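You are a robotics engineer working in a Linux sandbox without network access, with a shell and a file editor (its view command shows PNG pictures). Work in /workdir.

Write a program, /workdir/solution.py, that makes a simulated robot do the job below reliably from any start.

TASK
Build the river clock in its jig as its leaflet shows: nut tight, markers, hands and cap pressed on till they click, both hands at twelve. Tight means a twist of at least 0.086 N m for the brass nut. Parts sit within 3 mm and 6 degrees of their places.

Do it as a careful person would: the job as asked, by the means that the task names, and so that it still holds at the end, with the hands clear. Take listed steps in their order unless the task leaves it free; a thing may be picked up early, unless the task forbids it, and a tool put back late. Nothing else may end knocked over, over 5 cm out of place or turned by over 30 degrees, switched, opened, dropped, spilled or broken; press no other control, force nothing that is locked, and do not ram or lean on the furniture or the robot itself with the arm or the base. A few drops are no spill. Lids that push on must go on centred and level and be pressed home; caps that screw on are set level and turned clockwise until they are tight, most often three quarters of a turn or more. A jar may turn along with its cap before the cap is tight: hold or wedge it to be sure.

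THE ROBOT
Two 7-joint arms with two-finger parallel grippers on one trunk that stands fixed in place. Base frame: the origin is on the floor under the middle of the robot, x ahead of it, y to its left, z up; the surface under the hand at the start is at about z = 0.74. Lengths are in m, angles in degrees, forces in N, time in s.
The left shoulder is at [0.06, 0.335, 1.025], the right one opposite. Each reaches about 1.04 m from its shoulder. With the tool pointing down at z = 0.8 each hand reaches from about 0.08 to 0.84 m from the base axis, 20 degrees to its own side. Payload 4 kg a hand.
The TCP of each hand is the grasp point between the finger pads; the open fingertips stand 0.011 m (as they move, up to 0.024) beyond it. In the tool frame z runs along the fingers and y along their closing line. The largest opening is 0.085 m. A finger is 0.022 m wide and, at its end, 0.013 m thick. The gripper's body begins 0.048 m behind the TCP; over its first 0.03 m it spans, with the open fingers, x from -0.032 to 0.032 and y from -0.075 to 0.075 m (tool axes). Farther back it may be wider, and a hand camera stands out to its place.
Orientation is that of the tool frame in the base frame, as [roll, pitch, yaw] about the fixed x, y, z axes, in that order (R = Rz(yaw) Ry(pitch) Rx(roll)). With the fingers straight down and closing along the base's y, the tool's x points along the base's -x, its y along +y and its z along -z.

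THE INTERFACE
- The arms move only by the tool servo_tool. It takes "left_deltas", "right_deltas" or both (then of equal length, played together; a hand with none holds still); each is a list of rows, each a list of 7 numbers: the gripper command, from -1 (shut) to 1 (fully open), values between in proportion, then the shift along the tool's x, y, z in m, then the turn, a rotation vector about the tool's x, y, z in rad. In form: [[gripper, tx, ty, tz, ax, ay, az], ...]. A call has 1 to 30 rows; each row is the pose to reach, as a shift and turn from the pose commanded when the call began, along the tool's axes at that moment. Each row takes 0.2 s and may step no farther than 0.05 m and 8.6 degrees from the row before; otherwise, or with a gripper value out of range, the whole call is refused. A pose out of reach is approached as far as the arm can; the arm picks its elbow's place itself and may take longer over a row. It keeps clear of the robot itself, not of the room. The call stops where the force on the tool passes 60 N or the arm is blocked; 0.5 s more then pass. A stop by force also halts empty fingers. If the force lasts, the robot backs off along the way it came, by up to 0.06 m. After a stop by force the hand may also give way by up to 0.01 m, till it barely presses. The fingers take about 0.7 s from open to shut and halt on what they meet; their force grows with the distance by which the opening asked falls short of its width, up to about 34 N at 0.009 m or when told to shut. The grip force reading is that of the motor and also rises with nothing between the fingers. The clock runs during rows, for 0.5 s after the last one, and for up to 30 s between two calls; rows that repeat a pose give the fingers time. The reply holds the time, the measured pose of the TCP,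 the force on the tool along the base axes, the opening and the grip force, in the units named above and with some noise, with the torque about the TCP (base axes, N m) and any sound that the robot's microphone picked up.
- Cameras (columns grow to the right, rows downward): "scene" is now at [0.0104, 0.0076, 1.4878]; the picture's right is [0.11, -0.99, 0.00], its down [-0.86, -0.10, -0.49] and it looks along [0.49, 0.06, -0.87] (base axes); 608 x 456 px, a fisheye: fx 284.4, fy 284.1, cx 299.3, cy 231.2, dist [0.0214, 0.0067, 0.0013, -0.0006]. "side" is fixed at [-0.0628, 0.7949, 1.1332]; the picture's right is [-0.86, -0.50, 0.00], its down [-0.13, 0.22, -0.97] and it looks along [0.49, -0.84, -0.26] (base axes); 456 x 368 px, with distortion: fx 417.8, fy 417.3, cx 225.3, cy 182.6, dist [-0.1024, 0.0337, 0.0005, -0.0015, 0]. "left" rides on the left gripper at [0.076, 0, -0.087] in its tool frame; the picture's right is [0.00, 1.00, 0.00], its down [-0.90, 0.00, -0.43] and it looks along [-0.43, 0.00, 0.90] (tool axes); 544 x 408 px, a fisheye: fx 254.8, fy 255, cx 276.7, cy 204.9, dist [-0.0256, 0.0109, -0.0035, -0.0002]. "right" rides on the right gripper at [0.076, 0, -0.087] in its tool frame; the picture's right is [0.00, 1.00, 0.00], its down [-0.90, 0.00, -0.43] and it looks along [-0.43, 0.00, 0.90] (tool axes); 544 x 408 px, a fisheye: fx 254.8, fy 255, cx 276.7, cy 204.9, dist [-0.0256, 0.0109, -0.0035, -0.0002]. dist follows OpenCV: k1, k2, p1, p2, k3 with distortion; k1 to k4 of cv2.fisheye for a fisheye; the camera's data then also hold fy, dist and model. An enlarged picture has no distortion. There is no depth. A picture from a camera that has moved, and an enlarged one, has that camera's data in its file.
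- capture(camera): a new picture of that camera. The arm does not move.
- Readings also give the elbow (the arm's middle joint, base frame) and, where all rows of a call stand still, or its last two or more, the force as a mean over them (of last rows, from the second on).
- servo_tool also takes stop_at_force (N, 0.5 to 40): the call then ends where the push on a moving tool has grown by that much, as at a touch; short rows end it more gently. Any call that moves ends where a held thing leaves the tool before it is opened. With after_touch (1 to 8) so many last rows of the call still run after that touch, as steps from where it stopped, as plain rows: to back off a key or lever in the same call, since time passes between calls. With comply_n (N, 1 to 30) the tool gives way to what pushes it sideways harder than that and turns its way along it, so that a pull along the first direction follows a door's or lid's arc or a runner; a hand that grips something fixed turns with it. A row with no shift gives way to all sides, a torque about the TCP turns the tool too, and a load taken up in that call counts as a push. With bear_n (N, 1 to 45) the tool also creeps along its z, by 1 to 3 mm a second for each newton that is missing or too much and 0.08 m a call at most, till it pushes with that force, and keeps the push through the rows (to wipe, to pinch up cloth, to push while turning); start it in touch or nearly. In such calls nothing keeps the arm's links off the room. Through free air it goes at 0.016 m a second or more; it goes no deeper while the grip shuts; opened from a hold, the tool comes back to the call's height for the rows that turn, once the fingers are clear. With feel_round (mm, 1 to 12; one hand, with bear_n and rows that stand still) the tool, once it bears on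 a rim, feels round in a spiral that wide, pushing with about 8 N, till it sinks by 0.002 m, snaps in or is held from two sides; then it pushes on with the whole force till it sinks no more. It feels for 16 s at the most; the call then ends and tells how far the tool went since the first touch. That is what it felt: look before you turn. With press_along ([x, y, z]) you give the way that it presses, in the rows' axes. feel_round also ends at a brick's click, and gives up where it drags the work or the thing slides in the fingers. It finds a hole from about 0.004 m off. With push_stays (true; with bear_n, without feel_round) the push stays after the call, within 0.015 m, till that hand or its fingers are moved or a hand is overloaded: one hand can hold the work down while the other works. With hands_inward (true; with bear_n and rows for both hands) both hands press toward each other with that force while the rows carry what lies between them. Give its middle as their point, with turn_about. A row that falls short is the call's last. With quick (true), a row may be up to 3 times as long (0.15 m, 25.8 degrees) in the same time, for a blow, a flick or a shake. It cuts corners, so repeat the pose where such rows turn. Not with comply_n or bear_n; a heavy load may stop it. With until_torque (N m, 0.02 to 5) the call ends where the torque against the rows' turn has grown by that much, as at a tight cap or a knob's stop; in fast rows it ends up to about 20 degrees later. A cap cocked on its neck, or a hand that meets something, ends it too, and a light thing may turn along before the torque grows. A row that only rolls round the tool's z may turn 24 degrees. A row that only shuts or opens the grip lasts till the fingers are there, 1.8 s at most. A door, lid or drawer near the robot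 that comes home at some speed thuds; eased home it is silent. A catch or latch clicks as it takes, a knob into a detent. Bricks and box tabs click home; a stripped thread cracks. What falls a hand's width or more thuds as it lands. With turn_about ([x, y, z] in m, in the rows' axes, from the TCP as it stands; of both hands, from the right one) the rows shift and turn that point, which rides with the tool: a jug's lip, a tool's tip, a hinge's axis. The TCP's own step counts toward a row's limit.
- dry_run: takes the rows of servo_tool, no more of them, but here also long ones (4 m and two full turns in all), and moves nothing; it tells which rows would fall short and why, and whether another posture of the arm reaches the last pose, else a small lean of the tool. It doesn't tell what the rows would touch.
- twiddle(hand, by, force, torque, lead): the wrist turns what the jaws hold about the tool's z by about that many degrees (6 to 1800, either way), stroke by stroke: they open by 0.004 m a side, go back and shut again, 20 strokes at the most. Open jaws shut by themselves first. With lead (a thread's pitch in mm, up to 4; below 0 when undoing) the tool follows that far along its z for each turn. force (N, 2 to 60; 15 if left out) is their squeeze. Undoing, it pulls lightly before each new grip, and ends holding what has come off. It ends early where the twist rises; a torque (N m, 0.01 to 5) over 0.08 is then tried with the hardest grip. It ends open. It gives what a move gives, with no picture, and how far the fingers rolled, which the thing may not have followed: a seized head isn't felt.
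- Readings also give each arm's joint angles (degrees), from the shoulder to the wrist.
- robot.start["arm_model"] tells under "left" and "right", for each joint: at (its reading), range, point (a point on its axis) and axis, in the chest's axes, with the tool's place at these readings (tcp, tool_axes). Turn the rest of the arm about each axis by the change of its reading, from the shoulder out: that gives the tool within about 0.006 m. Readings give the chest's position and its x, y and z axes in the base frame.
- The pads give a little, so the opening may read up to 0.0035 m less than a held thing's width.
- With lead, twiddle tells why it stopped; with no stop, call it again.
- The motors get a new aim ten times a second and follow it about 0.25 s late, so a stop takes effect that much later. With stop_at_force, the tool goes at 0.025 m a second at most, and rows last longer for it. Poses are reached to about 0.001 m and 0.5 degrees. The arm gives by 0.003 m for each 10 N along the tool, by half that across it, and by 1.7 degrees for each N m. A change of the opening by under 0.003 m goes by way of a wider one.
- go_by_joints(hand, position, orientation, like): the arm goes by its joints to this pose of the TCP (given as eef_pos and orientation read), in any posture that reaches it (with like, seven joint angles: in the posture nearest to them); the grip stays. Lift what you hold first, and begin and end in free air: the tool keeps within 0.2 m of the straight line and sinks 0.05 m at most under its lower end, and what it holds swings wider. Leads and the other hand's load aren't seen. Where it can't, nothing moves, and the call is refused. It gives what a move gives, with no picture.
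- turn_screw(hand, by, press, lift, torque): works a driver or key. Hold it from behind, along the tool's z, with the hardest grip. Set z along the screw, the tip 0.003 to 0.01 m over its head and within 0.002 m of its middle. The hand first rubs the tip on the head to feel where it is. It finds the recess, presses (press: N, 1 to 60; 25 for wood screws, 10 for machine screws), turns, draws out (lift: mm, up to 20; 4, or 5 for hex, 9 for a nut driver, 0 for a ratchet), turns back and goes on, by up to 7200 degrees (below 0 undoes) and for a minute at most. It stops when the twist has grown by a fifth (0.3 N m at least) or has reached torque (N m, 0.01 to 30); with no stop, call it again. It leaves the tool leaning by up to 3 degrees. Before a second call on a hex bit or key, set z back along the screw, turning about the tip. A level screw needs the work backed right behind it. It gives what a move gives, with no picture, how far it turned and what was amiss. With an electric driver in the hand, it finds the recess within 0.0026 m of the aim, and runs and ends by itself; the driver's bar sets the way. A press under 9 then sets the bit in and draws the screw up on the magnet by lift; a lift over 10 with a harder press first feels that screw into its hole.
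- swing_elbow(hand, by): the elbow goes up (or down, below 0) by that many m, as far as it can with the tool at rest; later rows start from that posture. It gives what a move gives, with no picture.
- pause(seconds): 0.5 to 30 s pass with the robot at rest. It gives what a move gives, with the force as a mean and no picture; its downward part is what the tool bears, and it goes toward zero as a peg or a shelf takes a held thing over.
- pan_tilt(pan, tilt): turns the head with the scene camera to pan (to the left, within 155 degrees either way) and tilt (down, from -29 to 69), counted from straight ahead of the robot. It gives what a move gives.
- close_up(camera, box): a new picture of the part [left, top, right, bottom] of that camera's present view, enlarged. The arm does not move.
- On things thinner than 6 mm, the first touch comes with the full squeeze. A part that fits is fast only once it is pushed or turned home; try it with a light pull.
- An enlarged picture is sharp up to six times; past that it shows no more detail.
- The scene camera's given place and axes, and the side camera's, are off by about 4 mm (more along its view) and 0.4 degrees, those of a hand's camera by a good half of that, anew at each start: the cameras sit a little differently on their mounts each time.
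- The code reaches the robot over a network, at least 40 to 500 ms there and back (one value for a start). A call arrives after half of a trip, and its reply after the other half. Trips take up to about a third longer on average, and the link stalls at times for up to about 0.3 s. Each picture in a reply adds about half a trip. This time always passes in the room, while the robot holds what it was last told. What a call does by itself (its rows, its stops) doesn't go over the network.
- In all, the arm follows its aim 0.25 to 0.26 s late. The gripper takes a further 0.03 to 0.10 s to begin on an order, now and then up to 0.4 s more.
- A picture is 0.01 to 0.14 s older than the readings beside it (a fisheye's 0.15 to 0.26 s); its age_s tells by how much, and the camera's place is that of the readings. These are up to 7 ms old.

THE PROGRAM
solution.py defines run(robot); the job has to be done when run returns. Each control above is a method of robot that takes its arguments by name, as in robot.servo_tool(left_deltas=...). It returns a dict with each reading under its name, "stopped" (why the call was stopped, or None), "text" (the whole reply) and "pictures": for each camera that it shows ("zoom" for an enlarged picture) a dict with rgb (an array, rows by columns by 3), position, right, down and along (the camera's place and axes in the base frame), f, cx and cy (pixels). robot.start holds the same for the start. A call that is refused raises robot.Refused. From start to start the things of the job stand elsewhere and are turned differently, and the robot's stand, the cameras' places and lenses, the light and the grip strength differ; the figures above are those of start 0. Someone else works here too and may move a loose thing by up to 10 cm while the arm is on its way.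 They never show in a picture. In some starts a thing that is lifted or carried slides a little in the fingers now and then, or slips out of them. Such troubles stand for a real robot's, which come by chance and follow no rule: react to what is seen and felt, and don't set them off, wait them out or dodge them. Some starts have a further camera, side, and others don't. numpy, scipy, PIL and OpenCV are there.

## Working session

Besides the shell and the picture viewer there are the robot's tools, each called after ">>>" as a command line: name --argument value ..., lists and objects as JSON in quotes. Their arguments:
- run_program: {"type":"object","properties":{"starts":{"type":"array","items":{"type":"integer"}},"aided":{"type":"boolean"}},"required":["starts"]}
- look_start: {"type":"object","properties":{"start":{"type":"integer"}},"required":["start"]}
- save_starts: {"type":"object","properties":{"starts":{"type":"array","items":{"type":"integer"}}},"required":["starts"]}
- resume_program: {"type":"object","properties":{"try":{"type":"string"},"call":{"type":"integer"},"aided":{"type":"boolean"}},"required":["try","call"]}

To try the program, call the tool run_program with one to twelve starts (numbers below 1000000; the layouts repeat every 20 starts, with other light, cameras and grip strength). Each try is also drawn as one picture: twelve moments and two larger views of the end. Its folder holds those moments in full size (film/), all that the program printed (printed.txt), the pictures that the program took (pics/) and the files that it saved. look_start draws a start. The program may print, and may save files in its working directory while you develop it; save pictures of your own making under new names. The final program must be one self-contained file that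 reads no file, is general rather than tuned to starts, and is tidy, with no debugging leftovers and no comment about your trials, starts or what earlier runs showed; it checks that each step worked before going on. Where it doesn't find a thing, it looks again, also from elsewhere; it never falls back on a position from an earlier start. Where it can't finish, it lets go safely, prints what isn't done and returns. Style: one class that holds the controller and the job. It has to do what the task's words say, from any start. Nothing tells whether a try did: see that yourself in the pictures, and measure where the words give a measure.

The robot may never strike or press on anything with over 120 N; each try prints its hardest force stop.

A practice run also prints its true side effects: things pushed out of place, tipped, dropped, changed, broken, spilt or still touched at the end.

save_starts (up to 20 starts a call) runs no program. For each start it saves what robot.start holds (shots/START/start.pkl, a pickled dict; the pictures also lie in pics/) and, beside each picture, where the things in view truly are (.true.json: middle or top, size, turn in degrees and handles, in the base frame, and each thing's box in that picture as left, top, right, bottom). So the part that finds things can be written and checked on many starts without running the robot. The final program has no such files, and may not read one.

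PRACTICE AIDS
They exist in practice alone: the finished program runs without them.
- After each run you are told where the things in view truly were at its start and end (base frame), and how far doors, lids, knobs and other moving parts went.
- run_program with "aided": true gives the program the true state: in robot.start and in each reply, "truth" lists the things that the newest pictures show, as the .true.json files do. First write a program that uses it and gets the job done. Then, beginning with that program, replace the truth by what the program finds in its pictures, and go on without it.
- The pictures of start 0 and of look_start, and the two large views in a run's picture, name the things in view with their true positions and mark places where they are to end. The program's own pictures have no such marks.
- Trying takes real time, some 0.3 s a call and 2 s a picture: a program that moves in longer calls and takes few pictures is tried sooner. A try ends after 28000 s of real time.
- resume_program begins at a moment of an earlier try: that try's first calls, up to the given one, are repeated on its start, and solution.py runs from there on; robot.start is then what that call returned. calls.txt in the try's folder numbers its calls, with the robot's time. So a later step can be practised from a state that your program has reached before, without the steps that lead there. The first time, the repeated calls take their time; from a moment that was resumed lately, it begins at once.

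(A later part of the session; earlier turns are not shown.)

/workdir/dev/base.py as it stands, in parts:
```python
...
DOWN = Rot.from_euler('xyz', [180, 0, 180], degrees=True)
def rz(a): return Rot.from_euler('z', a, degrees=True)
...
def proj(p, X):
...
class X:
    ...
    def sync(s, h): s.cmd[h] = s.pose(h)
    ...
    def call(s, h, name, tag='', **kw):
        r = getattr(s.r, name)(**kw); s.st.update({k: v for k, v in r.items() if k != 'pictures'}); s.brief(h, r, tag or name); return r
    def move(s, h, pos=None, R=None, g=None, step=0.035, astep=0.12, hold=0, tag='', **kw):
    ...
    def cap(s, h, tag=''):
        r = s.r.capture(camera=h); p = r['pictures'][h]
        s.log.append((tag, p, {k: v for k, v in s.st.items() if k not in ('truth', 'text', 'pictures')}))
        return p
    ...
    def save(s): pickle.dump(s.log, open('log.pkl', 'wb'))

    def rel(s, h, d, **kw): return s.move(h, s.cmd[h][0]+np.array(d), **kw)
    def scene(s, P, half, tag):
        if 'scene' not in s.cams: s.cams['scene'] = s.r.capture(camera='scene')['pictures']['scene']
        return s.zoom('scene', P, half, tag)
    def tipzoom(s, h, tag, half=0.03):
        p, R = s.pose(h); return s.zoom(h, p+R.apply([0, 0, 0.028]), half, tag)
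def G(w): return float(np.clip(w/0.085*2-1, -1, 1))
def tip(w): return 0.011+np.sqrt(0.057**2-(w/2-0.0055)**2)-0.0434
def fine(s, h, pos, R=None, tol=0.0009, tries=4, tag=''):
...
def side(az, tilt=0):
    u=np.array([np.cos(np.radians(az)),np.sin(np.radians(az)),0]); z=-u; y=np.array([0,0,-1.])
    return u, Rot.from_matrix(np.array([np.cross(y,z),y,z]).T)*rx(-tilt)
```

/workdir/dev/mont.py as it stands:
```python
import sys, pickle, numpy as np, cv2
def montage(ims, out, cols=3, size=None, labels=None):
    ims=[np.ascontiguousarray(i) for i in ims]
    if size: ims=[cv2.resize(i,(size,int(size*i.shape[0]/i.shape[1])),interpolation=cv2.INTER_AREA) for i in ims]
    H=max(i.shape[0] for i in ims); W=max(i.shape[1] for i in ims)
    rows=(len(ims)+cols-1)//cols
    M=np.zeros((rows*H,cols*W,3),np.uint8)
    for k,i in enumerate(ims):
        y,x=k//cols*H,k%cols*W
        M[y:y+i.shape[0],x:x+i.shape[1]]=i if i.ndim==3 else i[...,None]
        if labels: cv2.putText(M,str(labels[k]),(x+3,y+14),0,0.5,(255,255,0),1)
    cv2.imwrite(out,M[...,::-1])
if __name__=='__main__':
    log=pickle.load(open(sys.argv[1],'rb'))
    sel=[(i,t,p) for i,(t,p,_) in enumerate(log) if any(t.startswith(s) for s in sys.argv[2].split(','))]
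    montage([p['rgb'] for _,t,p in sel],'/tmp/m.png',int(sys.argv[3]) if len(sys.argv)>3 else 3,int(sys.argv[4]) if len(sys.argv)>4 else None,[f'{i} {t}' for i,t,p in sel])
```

View /tmp/m.png

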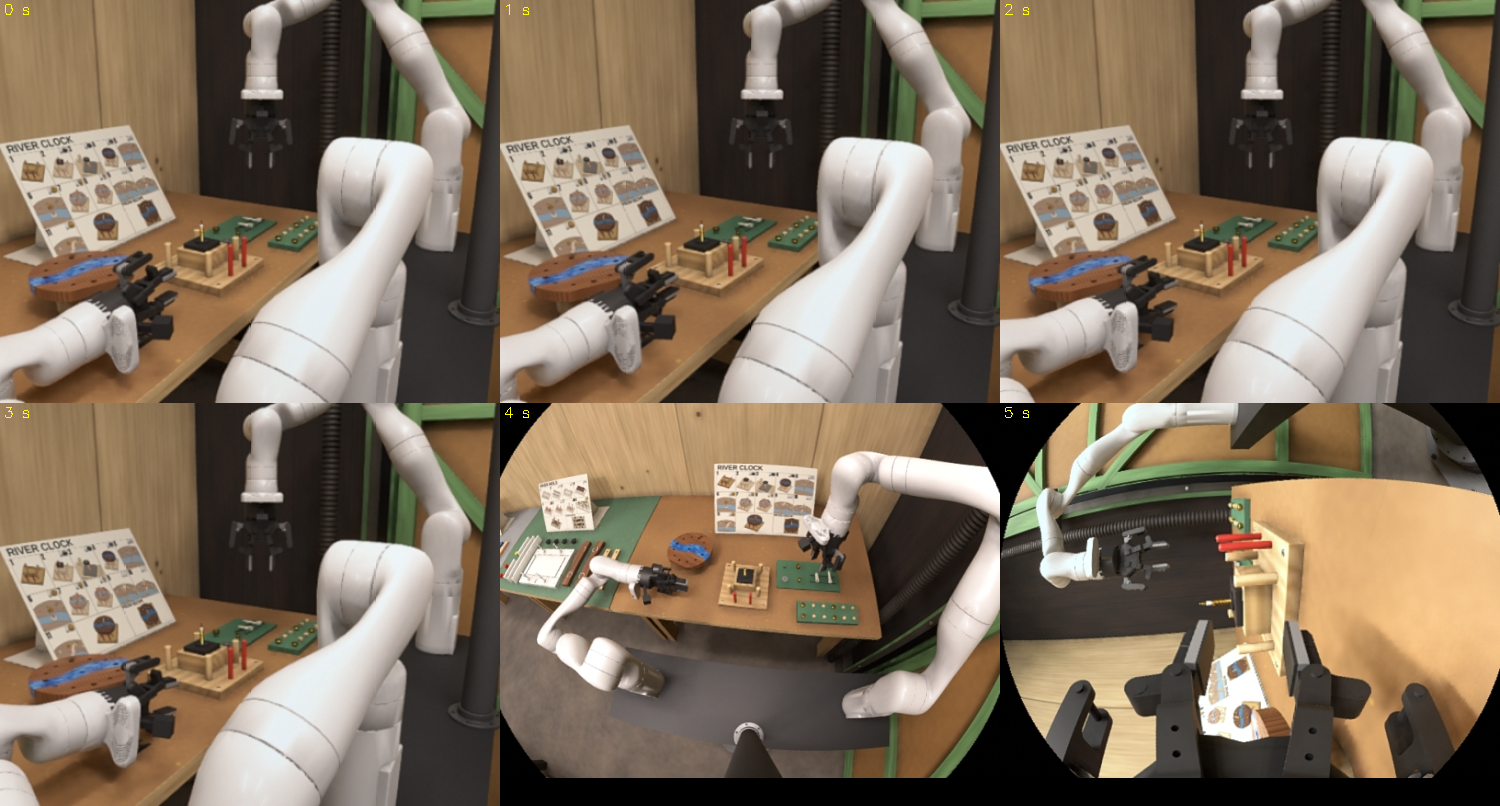

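```bash
cd /workdir; python3 - <<'E'
import ast,pickle
l=open('runs/002_start0/printed.txt').read().split('\n')[1]
pickle.dump(ast.literal_eval(l),open('dev/arm_model.pkl','wb'))
E
cat > dev/kin.py <<'E'
import sys,pickle,json,glob; sys.path.insert(0,'dev')
from base import *
import cv2
from scipy.optimize import least_squares
AM=pickle.load(open('dev/arm_model.pkl','rb'))
def fk(h,q):
    m=AM[h]; R=np.eye(3); t=np.array([0,0,1.026]); pts=[]
    for a,p,dq in zip(m['axis'],m['point'],np.radians(np.array(q)-m['at'])):
        p=np.array(p); pts.append(R@p+t); Q=cv2.Rodrigues(np.array(a)/np.linalg.norm(a)*dq)[0]; t=t+R@(p-Q@p); R=R@Q
    return R@m['tcp']+t, R@np.array(m['tool_axes']).T, np.array(pts)
def ik(h,p,R,q0):
    lo,hi=np.array(AM[h]['range']).T; Rm=R.as_matrix()
    def res(q):
        t,Q,pts=fk(h,q); mg=np.minimum(q-lo,hi-q)
        return np.r_[(t-p)*1000,cv2.Rodrigues(Rm.T@Q)[0][:,0]*300,np.clip(25-mg,0,None)*0.03,(q-q0)*0.0005,max(0,1.2-pts[3][2])*1.0]
    s=least_squares(res,np.clip(q0,lo+1,hi-1),bounds=(lo,hi)); q=s.x
    return q,np.linalg.norm(s.fun[:6]),np.minimum(q-lo,hi-q).min(),fk(h,q)[2]
def truth(i):
    th={}
    for f in glob.glob(f'shots/{i}/pics/*.true.json'):
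        for t in json.load(open(f))['things']: th.setdefault(t['name'],t)
    return th
if __name__=='__main__':
    print(fk('left',[-81.4,109.3,-87.6,107.9,20.7,63.8,176.2])[:2])
    for i in range(20):
        p=pickle.load(open(f'shots/{i}/start.pkl','rb'))['pictures']['scene']
        g=np.arange(-.2,.2,.002); X_,Y=np.meshgrid(g,g,indexing='ij'); W=np.stack([.45+X_,.05+Y,0*X_+.80],-1); uv=proj(p,W).astype('f4')
        im=cv2.remap(p['rgb'],uv[...,0],uv[...,1],1).astype('f4'); m=((im[...,0]>2.2*im[...,1])&(im[...,0]>60)).astype('u1')
        n,l,s,c=cv2.connectedComponentsWithStats(m); k=np.argsort(-s[1:,4])[:2]+1; c=c[k]*.002-.2+[.05,.45]; c=c[np.argsort(c[:,0])][:,::-1]
        v=c[1]-c[0]; a=np.degrees(np.arctan2(-v[0],v[1])); J=c.mean(0)+rz(a).apply([.091,0,0])[:2]
        t=truth(i)['river dial']; dy=t['yaw']+90; C=np.array(t['centre'])-rz(dy).apply([.0055,0,0])
        d=C[:2]-J
        print(i,np.round(J,3),round(a),round(np.linalg.norm(v),3),'dial',np.round(C[:2],3),dy,'dist',np.linalg.norm(d).round(3),'az',round(np.degrees(np.arctan2(d[1],d[0]))-a))
    def far(az,tilt=0):
        u,R=side(az,tilt); return u,R*rz(180)
    q0=np.array([-20,70,-30,110,-90,90,30.])
    for C,azs,tl in (([.465,.071,.817],(70,90,115),0),([.556,.268,.799],(90,120,150),7),([.416,.421,.799],(45,60,80),7),([.58,.38,.799],(65,90),7)):
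        for az in azs:
            u,R=far(az,tl)
            for q00 in (q0,q0*[1,1,1,1,-1,-1,1]):
                q,e,m,pts=ik('left',np.array(C)+u*.085,R,q00); print(C,az,q.round(),round(e,1),round(m),pts[3].round(2),pts[5].round(2))
E
python3 dev/kin.py
```

```text
(array([0.3898865 , 0.27999813, 0.92043848]), array([[-9.99993803e-01,  3.43169574e-03, -8.41511776e-04],
       [ 8.30396489e-04, -3.23042174e-03, -9.99994442e-01],
       [-3.43439497e-03, -9.99988944e-01,  3.22755166e-03]]))
0 [0.472 0.062] -1 0.052 dial [0.563 0.299] -23.0 dist 0.254 az 70
1 [0.47  0.068] -1 0.052 dial [0.544 0.3  ] 20.0 dist 0.243 az 73
2 [0.466 0.065] 0 0.051 dial [0.594 0.291] -10.0 dist 0.259 az 60
3 [0.481 0.072] 0 0.052 dial [0.411 0.424] -34.0 dist 0.359 az 101
4 [0.471 0.065] 0 0.052 dial [0.541 0.27 ] -21.0 dist 0.216 az 71
5 [0.471 0.071] 0 0.052 dial [0.544 0.273] -30.0 dist 0.215 az 70
6 [0.472 0.064] -2 0.052 dial [0.541 0.357] -8.0 dist 0.3 az 79
7 [0.46  0.073] -2 0.052 dial [0.547 0.376] -20.0 dist 0.315 az 76
8 [0.472 0.074] 0 0.052 dial [0.529 0.335] 25.0 dist 0.267 az 78
9 [0.474 0.067] 0 0.051 dial [0.567 0.306] -32.0 dist 0.257 az 69
10 [0.467 0.073] 1 0.051 dial [0.551 0.265] 35.0 dist 0.21 az 65
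11 [0.467 0.077] -1 0.052 dial [0.49  0.406] 34.0 dist 0.329 az 87
12 [0.473 0.069] -1 0.052 dial [0.558 0.256] -6.0 dist 0.204 az 67
13 [0.473 0.056] -8 0.053 dial [0.552 0.274] 25.0 dist 0.231 az 78
14 [0.464 0.072] 1 0.051 dial [0.576 0.382] -23.0 dist 0.33 az 69
15 [0.468 0.067] -1 0.052 dial [0.542 0.29 ] -8.0 dist 0.234 az 73
16 [0.468 0.071] 0 0.052 dial [0.546 0.35 ] 21.0 dist 0.29 az 74
17 [0.47  0.073] 0 0.051 dial [0.591 0.348] -6.0 dist 0.3 az 66
18 [0.467 0.068] -3 0.052 dial [0.502 0.404] 21.0 dist 0.338 az 87
19 [0.47  0.075] 0 0.052 dial [0.464 0.411] 15.0 dist 0.335 az 91
[0.465, 0.071, 0.817] 70 [-23.  83. -21.  74. -46.  91.  58.] 0.0 26 [0.44 0.5  1.08] [0.6  0.44 0.82]
[0.465, 0.071, 0.817] 70 [ -24.   83.  -23.   74.  136.  -90. -122.] 0.0 27 [0.44 0.5  1.08] [0.6  0.44 0.82]
[0.465, 0.071, 0.817] 90 [-36.  80. -24. 100. -56.  70.  76.] 0.0 45 [0.39 0.58 1.1 ] [0.46 0.47 0.82]
[0.465, 0.071, 0.817] 90 [-23.  76.  -7. 101. 112. -85. -96.] 0.0 32 [0.43 0.5  1.13] [0.47 0.47 0.82]
[0.465, 0.071, 0.817] 115 [-56.  93. -35. 128. -83.  44. 118.] 0.0 17 [0.29 0.68 1.01] [0.3  0.43 0.82]
[0.465, 0.071, 0.817] 115 [-19.  81.   4. 129.  87. -96. -60.] 0.0 16 [0.45 0.47 1.09] [0.3  0.43 0.82]
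[0.556, 0.268, 0.799] 90 [-42.  82. -17.  64. -44.  94.  54.] 0.0 23 [0.37 0.61 1.08] [0.56 0.66 0.84]
[0.556, 0.268, 0.799] 90 [ -43.   83.  -20.   64.  138.  -93. -127.] 0.0 24 [0.36 0.62 1.08] [0.56 0.66 0.84]
[0.556, 0.268, 0.799] 120 [-58.  76. -20. 106. -65.  65.  82.] 0.0 39 [0.27 0.68 1.13] [0.36 0.61 0.84]
[0.556, 0.268, 0.799] 120 [-36.  73.  10. 106.  99. -92. -90.] 0.0 25 [0.38 0.57 1.15] [0.36 0.61 0.84]
[0.556, 0.268, 0.799] 150 [ -59.   88.  -18.  138. -109.   74.  138.] 0.0 7 [0.27 0.69 1.05] [0.22 0.46 0.84]
[0.556, 0.268, 0.799] 150 [-45.  85.  -4. 138.  71. -92. -48.] 0.0 7 [0.35 0.63 1.07] [0.22 0.46 0.84]
[0.416, 0.421, 0.799] 45 [-43.  86. -35.  48.   1. 117.  56.] 83.5 0 [0.36 0.62 1.06] [0.62 0.67 0.88]
[0.416, 0.421, 0.799] 45 [ -41.   85.  -26.   48.  175. -117. -120.] 84.0 0 [0.37 0.61 1.07] [0.62 0.67 0.88]
[0.416, 0.421, 0.799] 60 [-53.  91. -45.  46.   1. 117.  45.] 46.3 0 [0.31 0.67 1.02] [0.57 0.74 0.86]
[0.416, 0.421, 0.799] 60 [ -51.   89.  -37.   46.  175. -117. -130.] 46.8 0 [0.32 0.66 1.04] [0.57 0.74 0.86]
[0.416, 0.421, 0.799] 80 [-53.  86. -12.  50. -29. 117.  59.] 0.0 0 [0.31 0.67 1.06] [0.48 0.81 0.84]
[0.416, 0.421, 0.799] 80 [ -56.   87.  -20.   50.  156. -115. -125.] 0.0 2 [0.29 0.68 1.05] [0.48 0.81 0.84]
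[0.58, 0.38, 0.799] 65 [-41.  99. -62.  23.   3. 117.  31.] 83.6 0 [0.37 0.61 0.97] [0.65 0.71 0.87]
[0.58, 0.38, 0.799] 65 [ -41.   97.  -53.   23.  175. -117. -147.] 83.7 0 [0.37 0.61 0.98] [0.65 0.71 0.87]
[0.58, 0.38, 0.799] 90 [-51. 100. -57.  30.  -8. 108.  28.] 0.0 9 [0.31 0.66 0.96] [0.58 0.77 0.84]
[0.58, 0.38, 0.799] 90 [ -48.   96.  -35.   31.  153. -110. -145.] 0.0 7 [0.34 0.65 0.99] [0.58 0.77 0.84]
```

```bash
cd /workdir; cat >> dev/base.py <<'E'
def far(az, tilt=0):
    u,R=side(az,tilt); return u,R*rz(180)
E
cat > dev/e8.py <<'E'
def run(robot):
    x = X(robot); J=np.array([0.4648,0.0711]); x.g['right']=G(0.04); x.q=True
    h='left'; C=np.array([0.563,0.2995,0.799]); az=105-23
    x.move(h,[0.5,0.4,0.97],rz(90)*DOWN,g=G(0.032)); x.move(h,[0.55,0.43,0.97],rz(az+90)*DOWN)
    u,R=far(az,7)
    x.move(h,C+u*0.13+[0,0,0.09],R)
    x.fine(h,C+u*0.13+[0,0,0.002]); x.cap(h,'a')
    x.move(h,C+u*0.088+[0,0,0.002],step=0.004,stop_at_force=4,tag='in'); x.cap(h,'a')
    x.move(h,g=-1); x.cap(h,'a')
    x.move(h,x.cmd[h][0]+[0,0,0.014],far(az,0)[1],step=0.002,hold=2); x.cap(h,'a'); x.cap('side','a')
    x.rel(h,[0,0,0.07],step=0.01,hold=3); x.cap(h,'a'); x.cap('side','a')
    u,R=far(105,0)
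    x.move(h,np.r_[J,0.88]+u*0.088,R,step=0.02,hold=3); x.cap(h,'a')
    x.scene([*J,0.87],0.12,'a'); x.scene([0.563,0.3,0.78],0.12,'a')
    print([t for t in x.st.get('truth',[]) if 'riser' in t['name'] or 'dial' in t['name']])
    x.save()
E
cat dev/base.py dev/e8.py > solution.py
```

```text
(no output)
```

>>> resume_program --try "009_start0" --call 40 --aided true

```text
start 0: the program ran to its end; ended at 103 s after 25 calls; force stops 0; side effects: rc dial is still touched; picture: runs/012_start0/film.png
truly, at the start (base frame, m): clock movement middle [0.383, 0.292, 0.772], turned -68.0 degrees; river dial middle [0.568, 0.297, 0.799], turned -113.0 degrees; rubber washer middle [0.561, -0.071, 0.757], turned -88.0 degrees; steel washer middle [0.497, -0.073, 0.757], turned -88.0 degrees; brass hour marker middle [0.352, -0.143, 0.755], turned -88.0 degrees; maple hour marker middle [0.353, -0.181, 0.755], turned -88.0 degrees; maple hour marker middle [0.354, -0.219, 0.755], turned -88.0 degrees; brass hour marker middle [0.356, -0.257, 0.755], turned -88.0 degrees; maple hour marker middle [0.357, -0.295, 0.755], turned -88.0 degrees; maple hour marker middle [0.358, -0.333, 0.755], turned -88.0 degrees; brass hour marker middle [0.394, -0.141, 0.755], turned -88.0 degrees; maple hour marker middle [0.395, -0.179, 0.755], turned -88.0 degrees; maple hour marker middle [0.396, -0.217, 0.755], turned -88.0 degrees; brass hour marker middle [0.397, -0.255, 0.755], turned -88.0 degrees; maple hour marker middle [0.399, -0.293, 0.755], turned -88.0 degrees; maple hour marker middle [0.4, -0.331, 0.755], turned -88.0 degrees
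truly, at the end (base frame, m): clock movement middle [0.465, 0.071, 0.821], turned -90.0 degrees; river dial middle [0.47, 0.072, 0.878], turned -91.0 degrees; rubber washer middle [0.465, 0.071, 0.806], turned -88.0 degrees; steel washer middle [0.497, -0.073, 0.757], turned -88.0 degrees; brass hour marker middle [0.352, -0.143, 0.755], turned -88.0 degrees; maple hour marker middle [0.353, -0.181, 0.755], turned -88.0 degrees; maple hour marker middle [0.354, -0.219, 0.755], turned -88.0 degrees; brass hour marker middle [0.356, -0.257, 0.755], turned -88.0 degrees; maple hour marker middle [0.357, -0.295, 0.755], turned -88.0 degrees; maple hour marker middle [0.358, -0.333, 0.755], turned -88.0 degrees; brass hour marker middle [0.394, -0.141, 0.755], turned -88.0 degrees; maple hour marker middle [0.395, -0.179, 0.755], turned -88.0 degrees; maple hour marker middle [0.396, -0.217, 0.755], turned -88.0 degrees; brass hour marker middle [0.397, -0.255, 0.755], turned -88.0 degrees; maple hour marker middle [0.399, -0.293, 0.755], turned -88.0 degrees; maple hour marker middle [0.4, -0.331, 0.755], turned -88.0 degrees
taken
move t 75.6 [0.4997, 0.3993, 0.9694] [179.9, 0.1, -90.2] F [0.2, 0.4, -0.9] M [-0.01, -0.04, 0.01] op 0.0319 0.1 q [-17.2, 23.2, -11.6, 92.4, 5.2, 65.0, 94.3] []
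move t 78.7 [0.5493, 0.4309, 0.9701] [179.7, 0.1, -8.0] F [-0.1, 0.2, -0.3] M [-0.02, 0.01, 0.01] op 0.0319 0.0 q [-7.3, 29.4, 7.3, 81.6, -4.0, 69.4, 22.9] []
move t 81.9 [0.5834, 0.4294, 0.8888] [97.0, -0.1, -8.3] F [0.0, 0.1, 0.7] M [0.05, -0.04, 0.0] op 0.0319 0.0 q [-40.3, 84.7, -19.4, 34.1, -43.0, 118.2, 35.6] []
fine3  t 88.4 [0.5804, 0.4279, 0.8012] [97.2, 0.0, -8.0] F [0.7, -0.2, -0.1] M [0.01, 0.0, -0.01] op 0.0319 0.0 q [-41.0, 96.3, -29.9, 25.1, -31.2, 116.7, 36.0] []
in t 91.3 [0.5763, 0.3856, 0.8009] [97.2, -0.1, -8.0] F [0.2, -0.5, 0.0] M [0.04, 0.0, 0.0] op 0.0319 0.0 q [-41.5, 91.5, -29.9, 40.0, -30.7, 106.8, 40.3] []
move t 92.7 [0.5756, 0.3867, 0.8023] [95.9, -0.3, -8.0] F [0.5, 1.0, 2.9] M [-0.58, 0.14, 0.02] op 0.0195 33.5 q [-41.6, 92.1, -30.2, 39.3, -31.1, 107.6, 40.0] []
move t 95.5 [0.5754, 0.387, 0.8151] [90.1, -0.3, -8.2] F [0.4, 0.2, -3.5] M [0.34, -0.04, 0.01] op 0.018 33.8 q [-41.3, 95.2, -32.0, 35.8, -33.6, 112.2, 38.0] []
move t 98.4 [0.5748, 0.3873, 0.8846] [90.1, -0.3, -8.2] F [-0.8, 0.3, -3.2] M [0.32, -0.05, -0.03] op 0.018 33.6 q [-43.2, 87.1, -33.4, 43.5, -35.3, 110.5, 35.3] []
move t 102.8 [0.4428, 0.1572, 0.878] [90.2, 0.1, 14.8] F [0.4, -0.5, -2.7] M [0.32, 0.11, 0.04] op 0.018 34.0 q [-57.3, 83.4, -45.7, 122.3, -61.0, 40.5, 83.8] []
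[{'name': 'river dial', 'centre': [0.47, 0.072, 0.877], 'size': [0.18, 0.169, 0.018], 'yaw': -91.0, 'tilt': 0, 'foot_top_z': [0.868, 0.887]}]
```

```bash
cd /workdir; head -4 runs/012_start0/printed.txt | cut -c1-250; python3 dev/mont.py runs/012_start0/log.pkl a 4 400
```

```text
taken
move t 75.6 [0.4997, 0.3993, 0.9694] [179.9, 0.1, -90.2] F [0.2, 0.4, -0.9] M [-0.01, -0.04, 0.01] op 0.0319 0.1 q [-17.2, 23.2, -11.6, 92.4, 5.2, 65.0, 94.3] []
move t 78.7 [0.5493, 0.4309, 0.9701] [179.7, 0.1, -8.0] F [-0.1, 0.2, -0.3] M [-0.02, 0.01, 0.01] op 0.0319 0.0 q [-7.3, 29.4, 7.3, 81.6, -4.0, 69.4, 22.9] []
move t 81.9 [0.5834, 0.4294, 0.8888] [97.0, -0.1, -8.3] F [0.0, 0.1, 0.7] M [0.05, -0.04, 0.0] op 0.0319 0.0 q [-40.3, 84.7, -19.4, 34.1, -43.0, 118.2, 35.6] []
```

View /tmp/m.png

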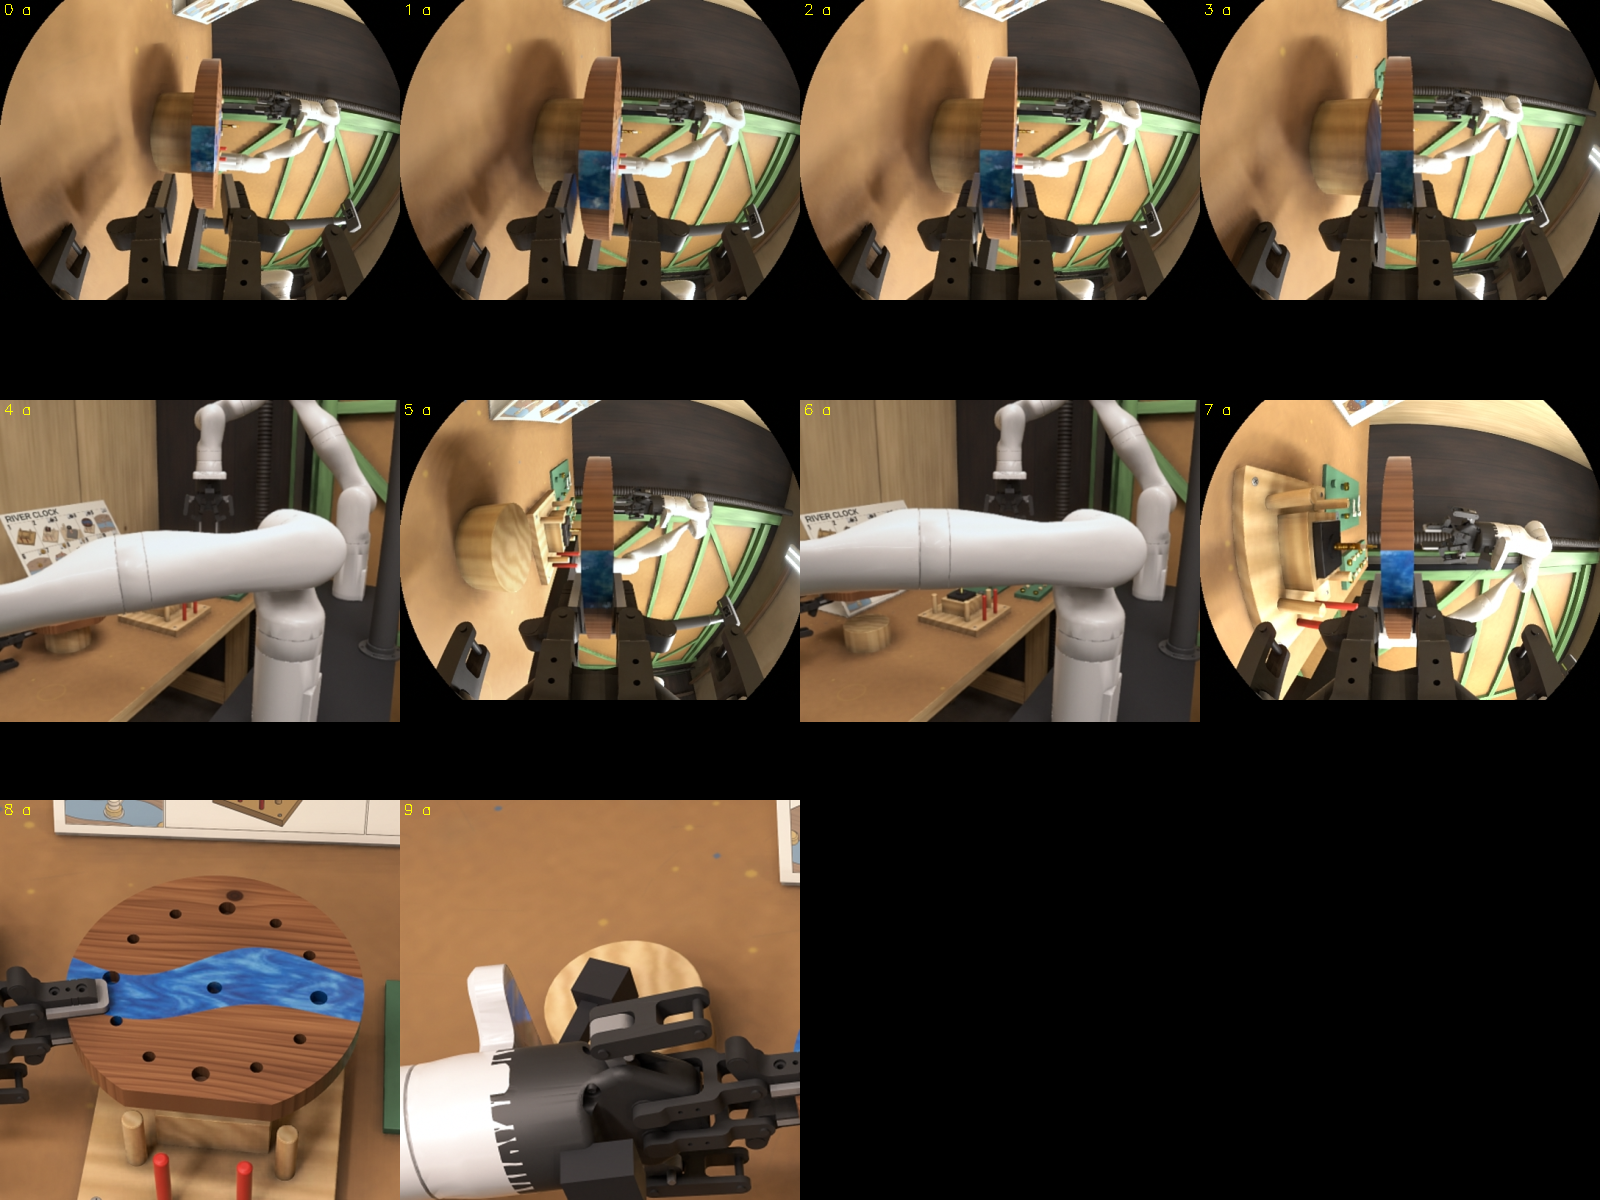

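```bash
cd /workdir; tail -4 runs/012_start0/calls.txt; cat > dev/e9.py <<'E'
def run(robot):
    x = X(robot); J=np.array([0.4648,0.0711]); x.g['right']=G(0.04)
    h='left'; u,R=far(105.7,0)
    x.fine(h,np.r_[J,0.868]+u*0.0885,R)
    x.rel(h,[0,0,-0.056],step=0.003,stop_at_force=4,tag='touch')
    x.move(h,hold=2,bear_n=8,feel_round=4,press_along=[0,-1,0],tag='feel'); x.scene([*J,0.83],0.11,'a')
    x.rel(h,[0,0,-0.02],step=0.003,stop_at_force=5,tag='touch')
    x.move(h,g=G(0.028)); x.move(h,x.cmd[h][0]+u*0.05,step=0.005,stop_at_force=5,tag='out'); x.rel(h,[0,0,0.13]); x.move(h,[0.42,0.35,0.97],rz(150)*DOWN)
    x.scene([*J,0.83],0.11,'a')
    h='right'; W=[0.497,-0.073]
    x.move(h,[*W,0.85],DOWN,g=G(0.036)); x.fine(h,[*W,0.7535+tip(0.023)])
    x.move(h,g=-1); x.rel(h,[0,0,0.11]); x.tipzoom(h,'a')
    x.move(h,[*J,0.89]); x.fine(h,[*J,0.853+0.003-0.0025+tip(0.023)]); x.tipzoom(h,'a')
    x.rel(h,[0,0,-0.035],step=0.003,stop_at_force=3,tag='touch'); x.tipzoom(h,'a')
    x.move(h,hold=2,bear_n=8,feel_round=3,tag='feel'); x.tipzoom(h,'a')
    x.move(h,g=G(0.034)); x.rel(h,[0,0,0.05]);  x.tipzoom(h,'a',0.05)
    W=[0.563,-0.126]
    x.move(h,[*W,0.9],DOWN,g=G(0.03)); x.fine(h,[*W,0.757+tip(0.018)])
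    x.move(h,g=-1); x.rel(h,[0,0,0.11]); x.tipzoom(h,'a')
    x.move(h,[*J,0.89]); x.fine(h,[*J,0.853+0.003+0.001+tip(0.018)]); x.tipzoom(h,'a')
    x.rel(h,[0,0,-0.03],step=0.003,stop_at_force=3,tag='touch'); x.tipzoom(h,'a')
    x.call(h,'pause',seconds=0.5)
    x.save()
E
cat dev/base.py dev/e9.py > solution.py
```

```text
62 102.8 s servo_tool
63 102.9 s capture
64 103.0 s close_up
65 103.2 s close_up
```

>>> resume_program --try "012_start0" --call 62

```text
start 0: the program ran to its end; ended at 186 s after 52 calls; force stops 0; side effects: rc nut is still touched; picture: runs/013_start0/film.png
truly, at the start (base frame, m): clock movement middle [0.383, 0.292, 0.772], turned -68.0 degrees; river dial middle [0.568, 0.297, 0.799], turned -113.0 degrees; rubber washer middle [0.561, -0.071, 0.757], turned -88.0 degrees; steel washer middle [0.497, -0.073, 0.757], turned -88.0 degrees; brass hour marker middle [0.352, -0.143, 0.755], turned -88.0 degrees; maple hour marker middle [0.353, -0.181, 0.755], turned -88.0 degrees; maple hour marker middle [0.354, -0.219, 0.755], turned -88.0 degrees; brass hour marker middle [0.356, -0.257, 0.755], turned -88.0 degrees; maple hour marker middle [0.357, -0.295, 0.755], turned -88.0 degrees; maple hour marker middle [0.358, -0.333, 0.755], turned -88.0 degrees; brass hour marker middle [0.394, -0.141, 0.755], turned -88.0 degrees; maple hour marker middle [0.395, -0.179, 0.755], turned -88.0 degrees; maple hour marker middle [0.396, -0.217, 0.755], turned -88.0 degrees; brass hour marker middle [0.397, -0.255, 0.755], turned -88.0 degrees; maple hour marker middle [0.399, -0.293, 0.755], turned -88.0 degrees; maple hour marker middle [0.4, -0.331, 0.755], turned -88.0 degrees
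truly, at the end (base frame, m): clock movement middle [0.465, 0.07, 0.821], turned -90.0 degrees; river dial middle [0.472, 0.069, 0.817], turned -94.0 degrees; rubber washer middle [0.466, 0.07, 0.806], turned -90.0 degrees; steel washer middle [0.465, 0.069, 0.827], turned -87.0 degrees; brass hour marker middle [0.352, -0.143, 0.755], turned -88.0 degrees; maple hour marker middle [0.353, -0.181, 0.755], turned -88.0 degrees; maple hour marker middle [0.354, -0.219, 0.755], turned -88.0 degrees; brass hour marker middle [0.356, -0.257, 0.755], turned -88.0 degrees; brass hour marker middle [0.394, -0.141, 0.755], turned -88.0 degrees; maple hour marker middle [0.395, -0.179, 0.755], turned -88.0 degrees; maple hour marker middle [0.396, -0.217, 0.755], turned -88.0 degrees; brass hour marker middle [0.397, -0.255, 0.755], turned -88.0 degrees; maple hour marker middle [0.399, -0.293, 0.755], turned -88.0 degrees; brass nut middle [0.463, 0.07, 0.84], turned -88.0 degrees; hour hand middle [0.519, -0.198, 0.759], turned -88.0 degrees; minute hand middle [0.528, -0.249, 0.759], turned -88.0 degrees
.0, -0.2, 179.8] F [-0.5, 0.5, 0.0] M [0.01, -0.01, -0.04] op 0.0369 0.0 []
move t 151.3 [0.4961, -0.0734, 0.7778] [180.0, -0.2, 179.8] F [-0.4, 0.6, 1.0] M [0.01, 0.01, 0.0] op 0.0231 33.9 []
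move t 152.8 [0.4981, -0.0709, 0.8856] [179.9, 0.0, 179.9] F [0.3, -0.1, 0.6] M [-0.02, -0.01, 0.01] op 0.0231 33.4 []
move t 154.6 [0.4685, 0.0708, 0.8894] [-180.0, 0.0, 179.8] F [0.0, -0.8, -0.1] M [0.07, 0.02, -0.01] op 0.0231 34.0 []
fine2  t 158.9 [0.465, 0.072, 0.8772] [179.9, 0.0, 179.9] F [-0.3, -0.7, 0.4] M [-0.02, 0.02, 0.0] op 0.0231 33.6 []
touch t 161.3 [0.4664, 0.0708, 0.8582] [179.9, 0.0, 179.9] F [-0.1, 0.5, -0.3] M [-0.02, -0.06, 0.0] op 0.0231 33.8 ["stopped in row 8 (right hand): the force on the tool changed by as much as was asked; the commanded pose now lies on the row's line, as far along as the tool got"]
feel t 166.9 [0.4656, 0.0691, 0.8498] [-180.0, -0.1, -180.0] F [0.0, 0.3, 0.5] M [-0.02, -0.01, 0.01] op 0.0231 33.9 ['the right tool went since the first touch: [-0.0001, -0.0024, -0.0083]', 'stopped in row 3 (right hand): it sank and bears again, or is held from two sides; the commanded pose is now the measured one']
move t 168.1 [0.4656, 0.0691, 0.8497] [-180.0, -0.1, -180.0] F [0.2, 0.3, -0.1] M [0.0, -0.01, 0.03] op 0.0333 0.2 []
move t 169.1 [0.4663, 0.0687, 0.9007] [179.9, -0.1, -180.0] F [0.7, -0.7, -0.8] M [-0.01, 0.01, 0.02] op 0.0333 0.1 []
move t 171.3 [0.5622, -0.1268, 0.9023] [179.8, -0.2, -179.9] F [-0.7, -0.9, -0.2] M [0.04, -0.01, 0.03] op 0.0295 0.0 []
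fine1  t 174.9 [0.5625, -0.1264, 0.7809] [180.0, -0.1, 180.0] F [0.4, -0.3, -0.7] M [0.01, 0.01, 0.02] op 0.0295 0.0 []
move t 175.9 [0.5625, -0.1263, 0.7807] [180.0, -0.1, 180.0] F [0.3, -0.3, 0.2] M [0.0, 0.01, -0.01] op 0.019 33.4 []
move t 177.3 [0.5619, -0.1265, 0.8934] [180.0, -0.1, 180.0] F [-0.3, -0.3, 0.0] M [-0.01, 0.03, -0.01] op 0.019 33.5 []
move t 179.5 [0.4662, 0.0723, 0.8905] [-179.9, -0.1, 180.0] F [0.1, 0.0, 0.6] M [-0.02, 0.05, 0.0] op 0.019 34.0 []
fine1  t 181.7 [0.464, 0.0708, 0.8814] [180.0, -0.1, 180.0] F [-0.7, -0.6, -0.6] M [0.02, -0.02, -0.02] op 0.019 33.4 []
touch t 184.4 [0.4632, 0.0691, 0.86] [180.0, -0.1, 180.0] F [1.3, -0.6, 0.6] M [0.0, -0.06, 0.01] op 0.019 33.9 ["stopped in row 10 (right hand): the force on the tool changed by as much as was asked; the commanded pose now lies on the row's line, as far along as the tool got"]
pause t 185.7 [0.4629, 0.0688, 0.8601] [180.0, 0.0, 180.0] F [1.9, 1.3, -0.6] M [-0.03, -0.08, 0.02] op 0.019 33.5 []
```

```bash
cd /workdir; head -12 runs/013_start0/printed.txt | cut -c1-290; python3 dev/mont.py runs/013_start0/log.pkl a 5 320
```

```text
fine3  t 108.2 [0.4405, 0.1564, 0.8686] [89.7, 0.2, 15.5] F [0.3, -0.6, -3.8] M [0.28, 0.09, 0.04] op 0.018 33.9 []
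touch t 112.8 [0.4405, 0.1565, 0.8172] [89.7, 0.1, 15.5] F [0.3, -0.5, -1.9] M [0.27, 0.02, 0.01] op 0.018 33.4 ["stopped in row 19 (left hand): the force on the tool changed by as much as was asked; the commanded pose now lies on the row's line, as far along as the tool got"]
feel t 130.0 [0.4488, 0.1561, 0.8162] [89.2, 0.0, 14.6] F [-2.0, 8.8, 5.4] M [-0.1, 0.07, 0.14] op 0.018 34.2 ['the left tool went since the first touch: [0.0072, -0.0005, 0.0]']
touch t 131.6 [0.4487, 0.1563, 0.8161] [88.9, 0.0, 14.5] F [0.0, 1.7, 1.3] M [0.12, 0.12, 0.06] op 0.018 33.5 ["stopped in row 3 (left hand): the force on the tool changed by as much as was asked; the commanded pose now lies on the row's line, as far along as the tool got"]
move t 132.6 [0.4487, 0.1564, 0.8163] [89.1, -0.1, 14.6] F [0.0, 0.8, 0.3] M [0.02, -0.03, 0.0] op 0.0275 0.1 []
out t 135.4 [0.4337, 0.2012, 0.8179] [89.0, -0.1, 14.7] F [0.2, 0.2, -0.3] M [0.0, -0.01, -0.01] op 0.0275 0.1 []
move t 136.8 [0.4321, 0.2032, 0.9468] [89.3, 0.0, 14.7] F [0.5, -0.2, 1.2] M [0.03, 0.01, 0.02] op 0.0275 0.1 []
move t 140.4 [0.42, 0.3497, 0.9697] [180.0, -0.3, -29.8] F [-0.2, -0.3, -0.5] M [-0.03, -0.01, -0.01] op 0.0275 0.1 []
move t 143.8 [0.4984, -0.0749, 0.8518] [180.0, -0.2, 179.8] F [-0.3, -0.4, -0.6] M [-0.01, 0.05, 0.0] op 0.0369 0.0 []
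fine3  t 150.1 [0.4961, -0.0734, 0.7777] [180.0, -0.2, 179.8] F [-0.5, 0.5, 0.0] M [0.01, -0.01, -0.04] op 0.0369 0.0 []
move t 151.3 [0.4961, -0.0734, 0.7778] [180.0, -0.2, 179.8] F [-0.4, 0.6, 1.0] M [0.01, 0.01, 0.0] op 0.0231 33.9 []
move t 152.8 [0.4981, -0.0709, 0.8856] [179.9, 0.0, 179.9] F [0.3, -0.1, 0.6] M [-0.02, -0.01, 0.01] op 0.0231 33.4 []
```

View /tmp/m.png

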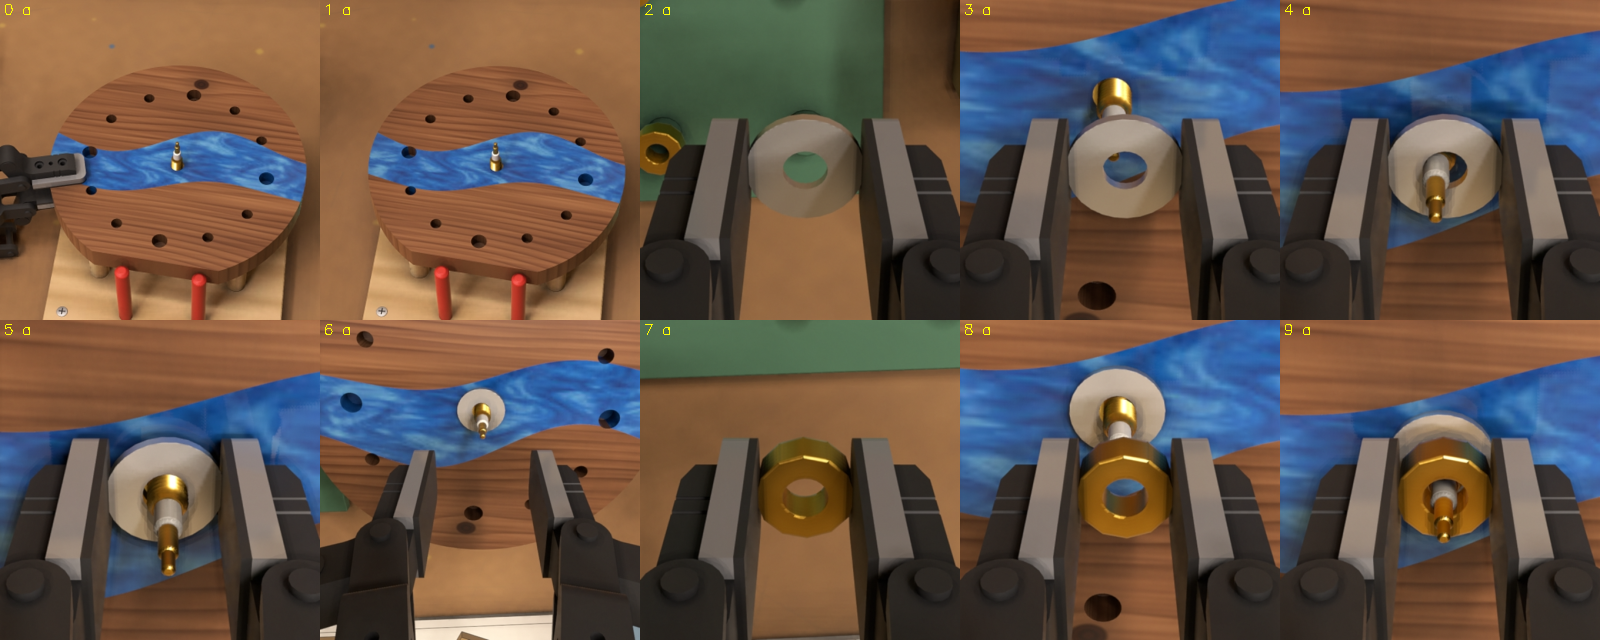

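```bash
cd /workdir; tail -4 runs/013_start0/calls.txt; cat > dev/e10.py <<'E'
def run(robot):
    x = X(robot); J=np.array([0.4648,0.0711]); x.g['left']=G(0.028); x.q=True
    h='right'
    x.move(h,hold=2,bear_n=6,feel_round=3,tag='feel'); x.tipzoom(h,'a',0.02)
    x.call(h,'pause',seconds=0.5)
    for i in range(2):
        x.move(h,R=x.cmd[h][1]*rz(90),astep=0.3,bear_n=4,until_torque=0.1,tag='turn'); x.tipzoom(h,'a',0.02)
    for i in range(3):
        x.call(h,'twiddle',hand=h,by=720,force=15,torque=0.12,lead=1.0); x.sync(h); x.tipzoom(h,'a',0.02)
    x.save()
E
cat dev/base.py dev/e10.py > solution.py; sed -i 's/e\[:200\]/e[:400]/' solution.py dev/base.py
```

```text
111 181.8 s close_up
112 184.4 s servo_tool
113 184.5 s close_up
114 185.7 s pause
```

>>> resume_program --try "013_start0" --call 114

```text
start 0: the program ran to its end; ended at 370 s after 13 calls; force stops 0; side effects: none; picture: runs/014_start0/film.png
truly, at the start (base frame, m): clock movement middle [0.383, 0.292, 0.772], turned -68.0 degrees; river dial middle [0.568, 0.297, 0.799], turned -113.0 degrees; rubber washer middle [0.561, -0.071, 0.757], turned -88.0 degrees; steel washer middle [0.497, -0.073, 0.757], turned -88.0 degrees; brass hour marker middle [0.352, -0.143, 0.755], turned -88.0 degrees; maple hour marker middle [0.353, -0.181, 0.755], turned -88.0 degrees; maple hour marker middle [0.354, -0.219, 0.755], turned -88.0 degrees; brass hour marker middle [0.356, -0.257, 0.755], turned -88.0 degrees; maple hour marker middle [0.357, -0.295, 0.755], turned -88.0 degrees; maple hour marker middle [0.358, -0.333, 0.755], turned -88.0 degrees; brass hour marker middle [0.394, -0.141, 0.755], turned -88.0 degrees; maple hour marker middle [0.395, -0.179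, 0.755], turned -88.0 degrees; maple hour marker middle [0.396, -0.217, 0.755], turned -88.0 degrees; brass hour marker middle [0.397, -0.255, 0.755], turned -88.0 degrees; maple hour marker middle [0.399, -0.293, 0.755], turned -88.0 degrees; maple hour marker middle [0.4, -0.331, 0.755], turned -88.0 degrees
truly, at the end (base frame, m): clock movement middle [0.465, 0.07, 0.821], turned -89.0 degrees; river dial middle [0.471, 0.07, 0.817], turned -90.0 degrees; rubber washer middle [0.465, 0.07, 0.806], turned -89.0 degrees; steel washer middle [0.465, 0.07, 0.827], turned -83.0 degrees; brass hour marker middle [0.352, -0.143, 0.755], turned -88.0 degrees; maple hour marker middle [0.353, -0.181, 0.755], turned -88.0 degrees; maple hour marker middle [0.357, -0.295, 0.755], turned -88.0 degrees; maple hour marker middle [0.358, -0.333, 0.755], turned -88.0 degrees; brass hour marker middle [0.394, -0.141, 0.755], turned -88.0 degrees; maple hour marker middle [0.395, -0.179, 0.755], turned -88.0 degrees; maple hour marker middle [0.396, -0.217, 0.755], turned -88.0 degrees; brass hour marker middle [0.397, -0.255, 0.755], turned -88.0 degrees; maple hour marker middle [0.399, -0.293, 0.755], turned -88.0 degrees; maple hour marker middle [0.4, -0.331, 0.755], turned -88.0 degrees; brass nut middle [0.465, 0.07, 0.831], turned -97.0 degrees; hour hand middle [0.519, -0.198, 0.759], turned -88.0 degrees
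feel t 194.6 [0.4649, 0.0696, 0.858] [-179.6, -0.5, -179.9] F [-0.3, -0.1, 0.8] M [0.01, 0.03, 0.01] op 0.0188 34.5 q [20.8, 55.6, -51.4, 73.0, 42.6, 71.3, 107.1] ['the right tool went since the first touch: [0.0025, -0.0001, -0.0026]', 'stopped in row 3 (right hand): it sank and bears again, or is held from two sides; the commanded pose is now the measured one']
pause t 195.9 [0.4649, 0.0698, 0.858] [-179.6, -0.5, -179.9] F [-1.4, -1.0, 0.7] M [0.0, 0.01, 0.0] op 0.0188 34.0 q [20.9, 55.6, -51.3, 72.9, 42.6, 71.4, 107.1] []
turn t 198.9 [0.4649, 0.0705, 0.8582] [-179.7, 0.1, 90.0] F [1.1, 0.3, 3.4] M [0.0, 0.03, -0.03] op 0.0188 34.3 q [29.4, 49.0, -30.1, 73.5, 24.7, 64.2, 28.4] []
turn t 202.0 [0.4674, 0.0708, 0.8576] [179.8, 0.4, -0.1] F [1.6, -2.1, 4.1] M [0.01, 0.06, -0.01] op 0.0188 33.1 q [40.7, 45.6, -7.1, 73.9, 5.5, 61.3, -48.4] []
twiddle t 259.1 [0.4654, 0.0709, 0.856] [179.8, 1.0, -0.2] F [-0.4, 0.0, 0.1] M [0.03, 0.03, -0.04] op 0.029 0.0 q [43.1, 45.6, -2.0, 73.6, 0.9, 61.6, -45.1] ['fingers rolled: 720.0', 'strokes: 6']
twiddle t 316.8 [0.465, 0.0711, 0.8534] [-179.9, 1.3, -0.8] F [0.5, -0.6, 0.3] M [0.02, -0.02, 0.02] op 0.029 0.1 q [43.9, 45.7, -0.4, 74.0, -0.7, 61.2, -44.6] ['fingers rolled: 720.0', 'strokes: 6']
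twiddle t 369.7 [0.4658, 0.0712, 0.8529] [-179.7, 1.2, 15.6] F [-1.0, 0.2, 0.2] M [-0.01, -0.01, 0.01] op 0.0275 0.0 q [42.0, 46.0, -4.0, 73.8, 2.3, 61.2, -30.1] ['fingers rolled: 579.0', 'strokes: 6', 'stopped: the twist at the wrist rose to the torque asked for']
```

```bash
cd /workdir; python3 dev/mont.py runs/014_start0/log.pkl a 6 260
```

```text
(no output)
```

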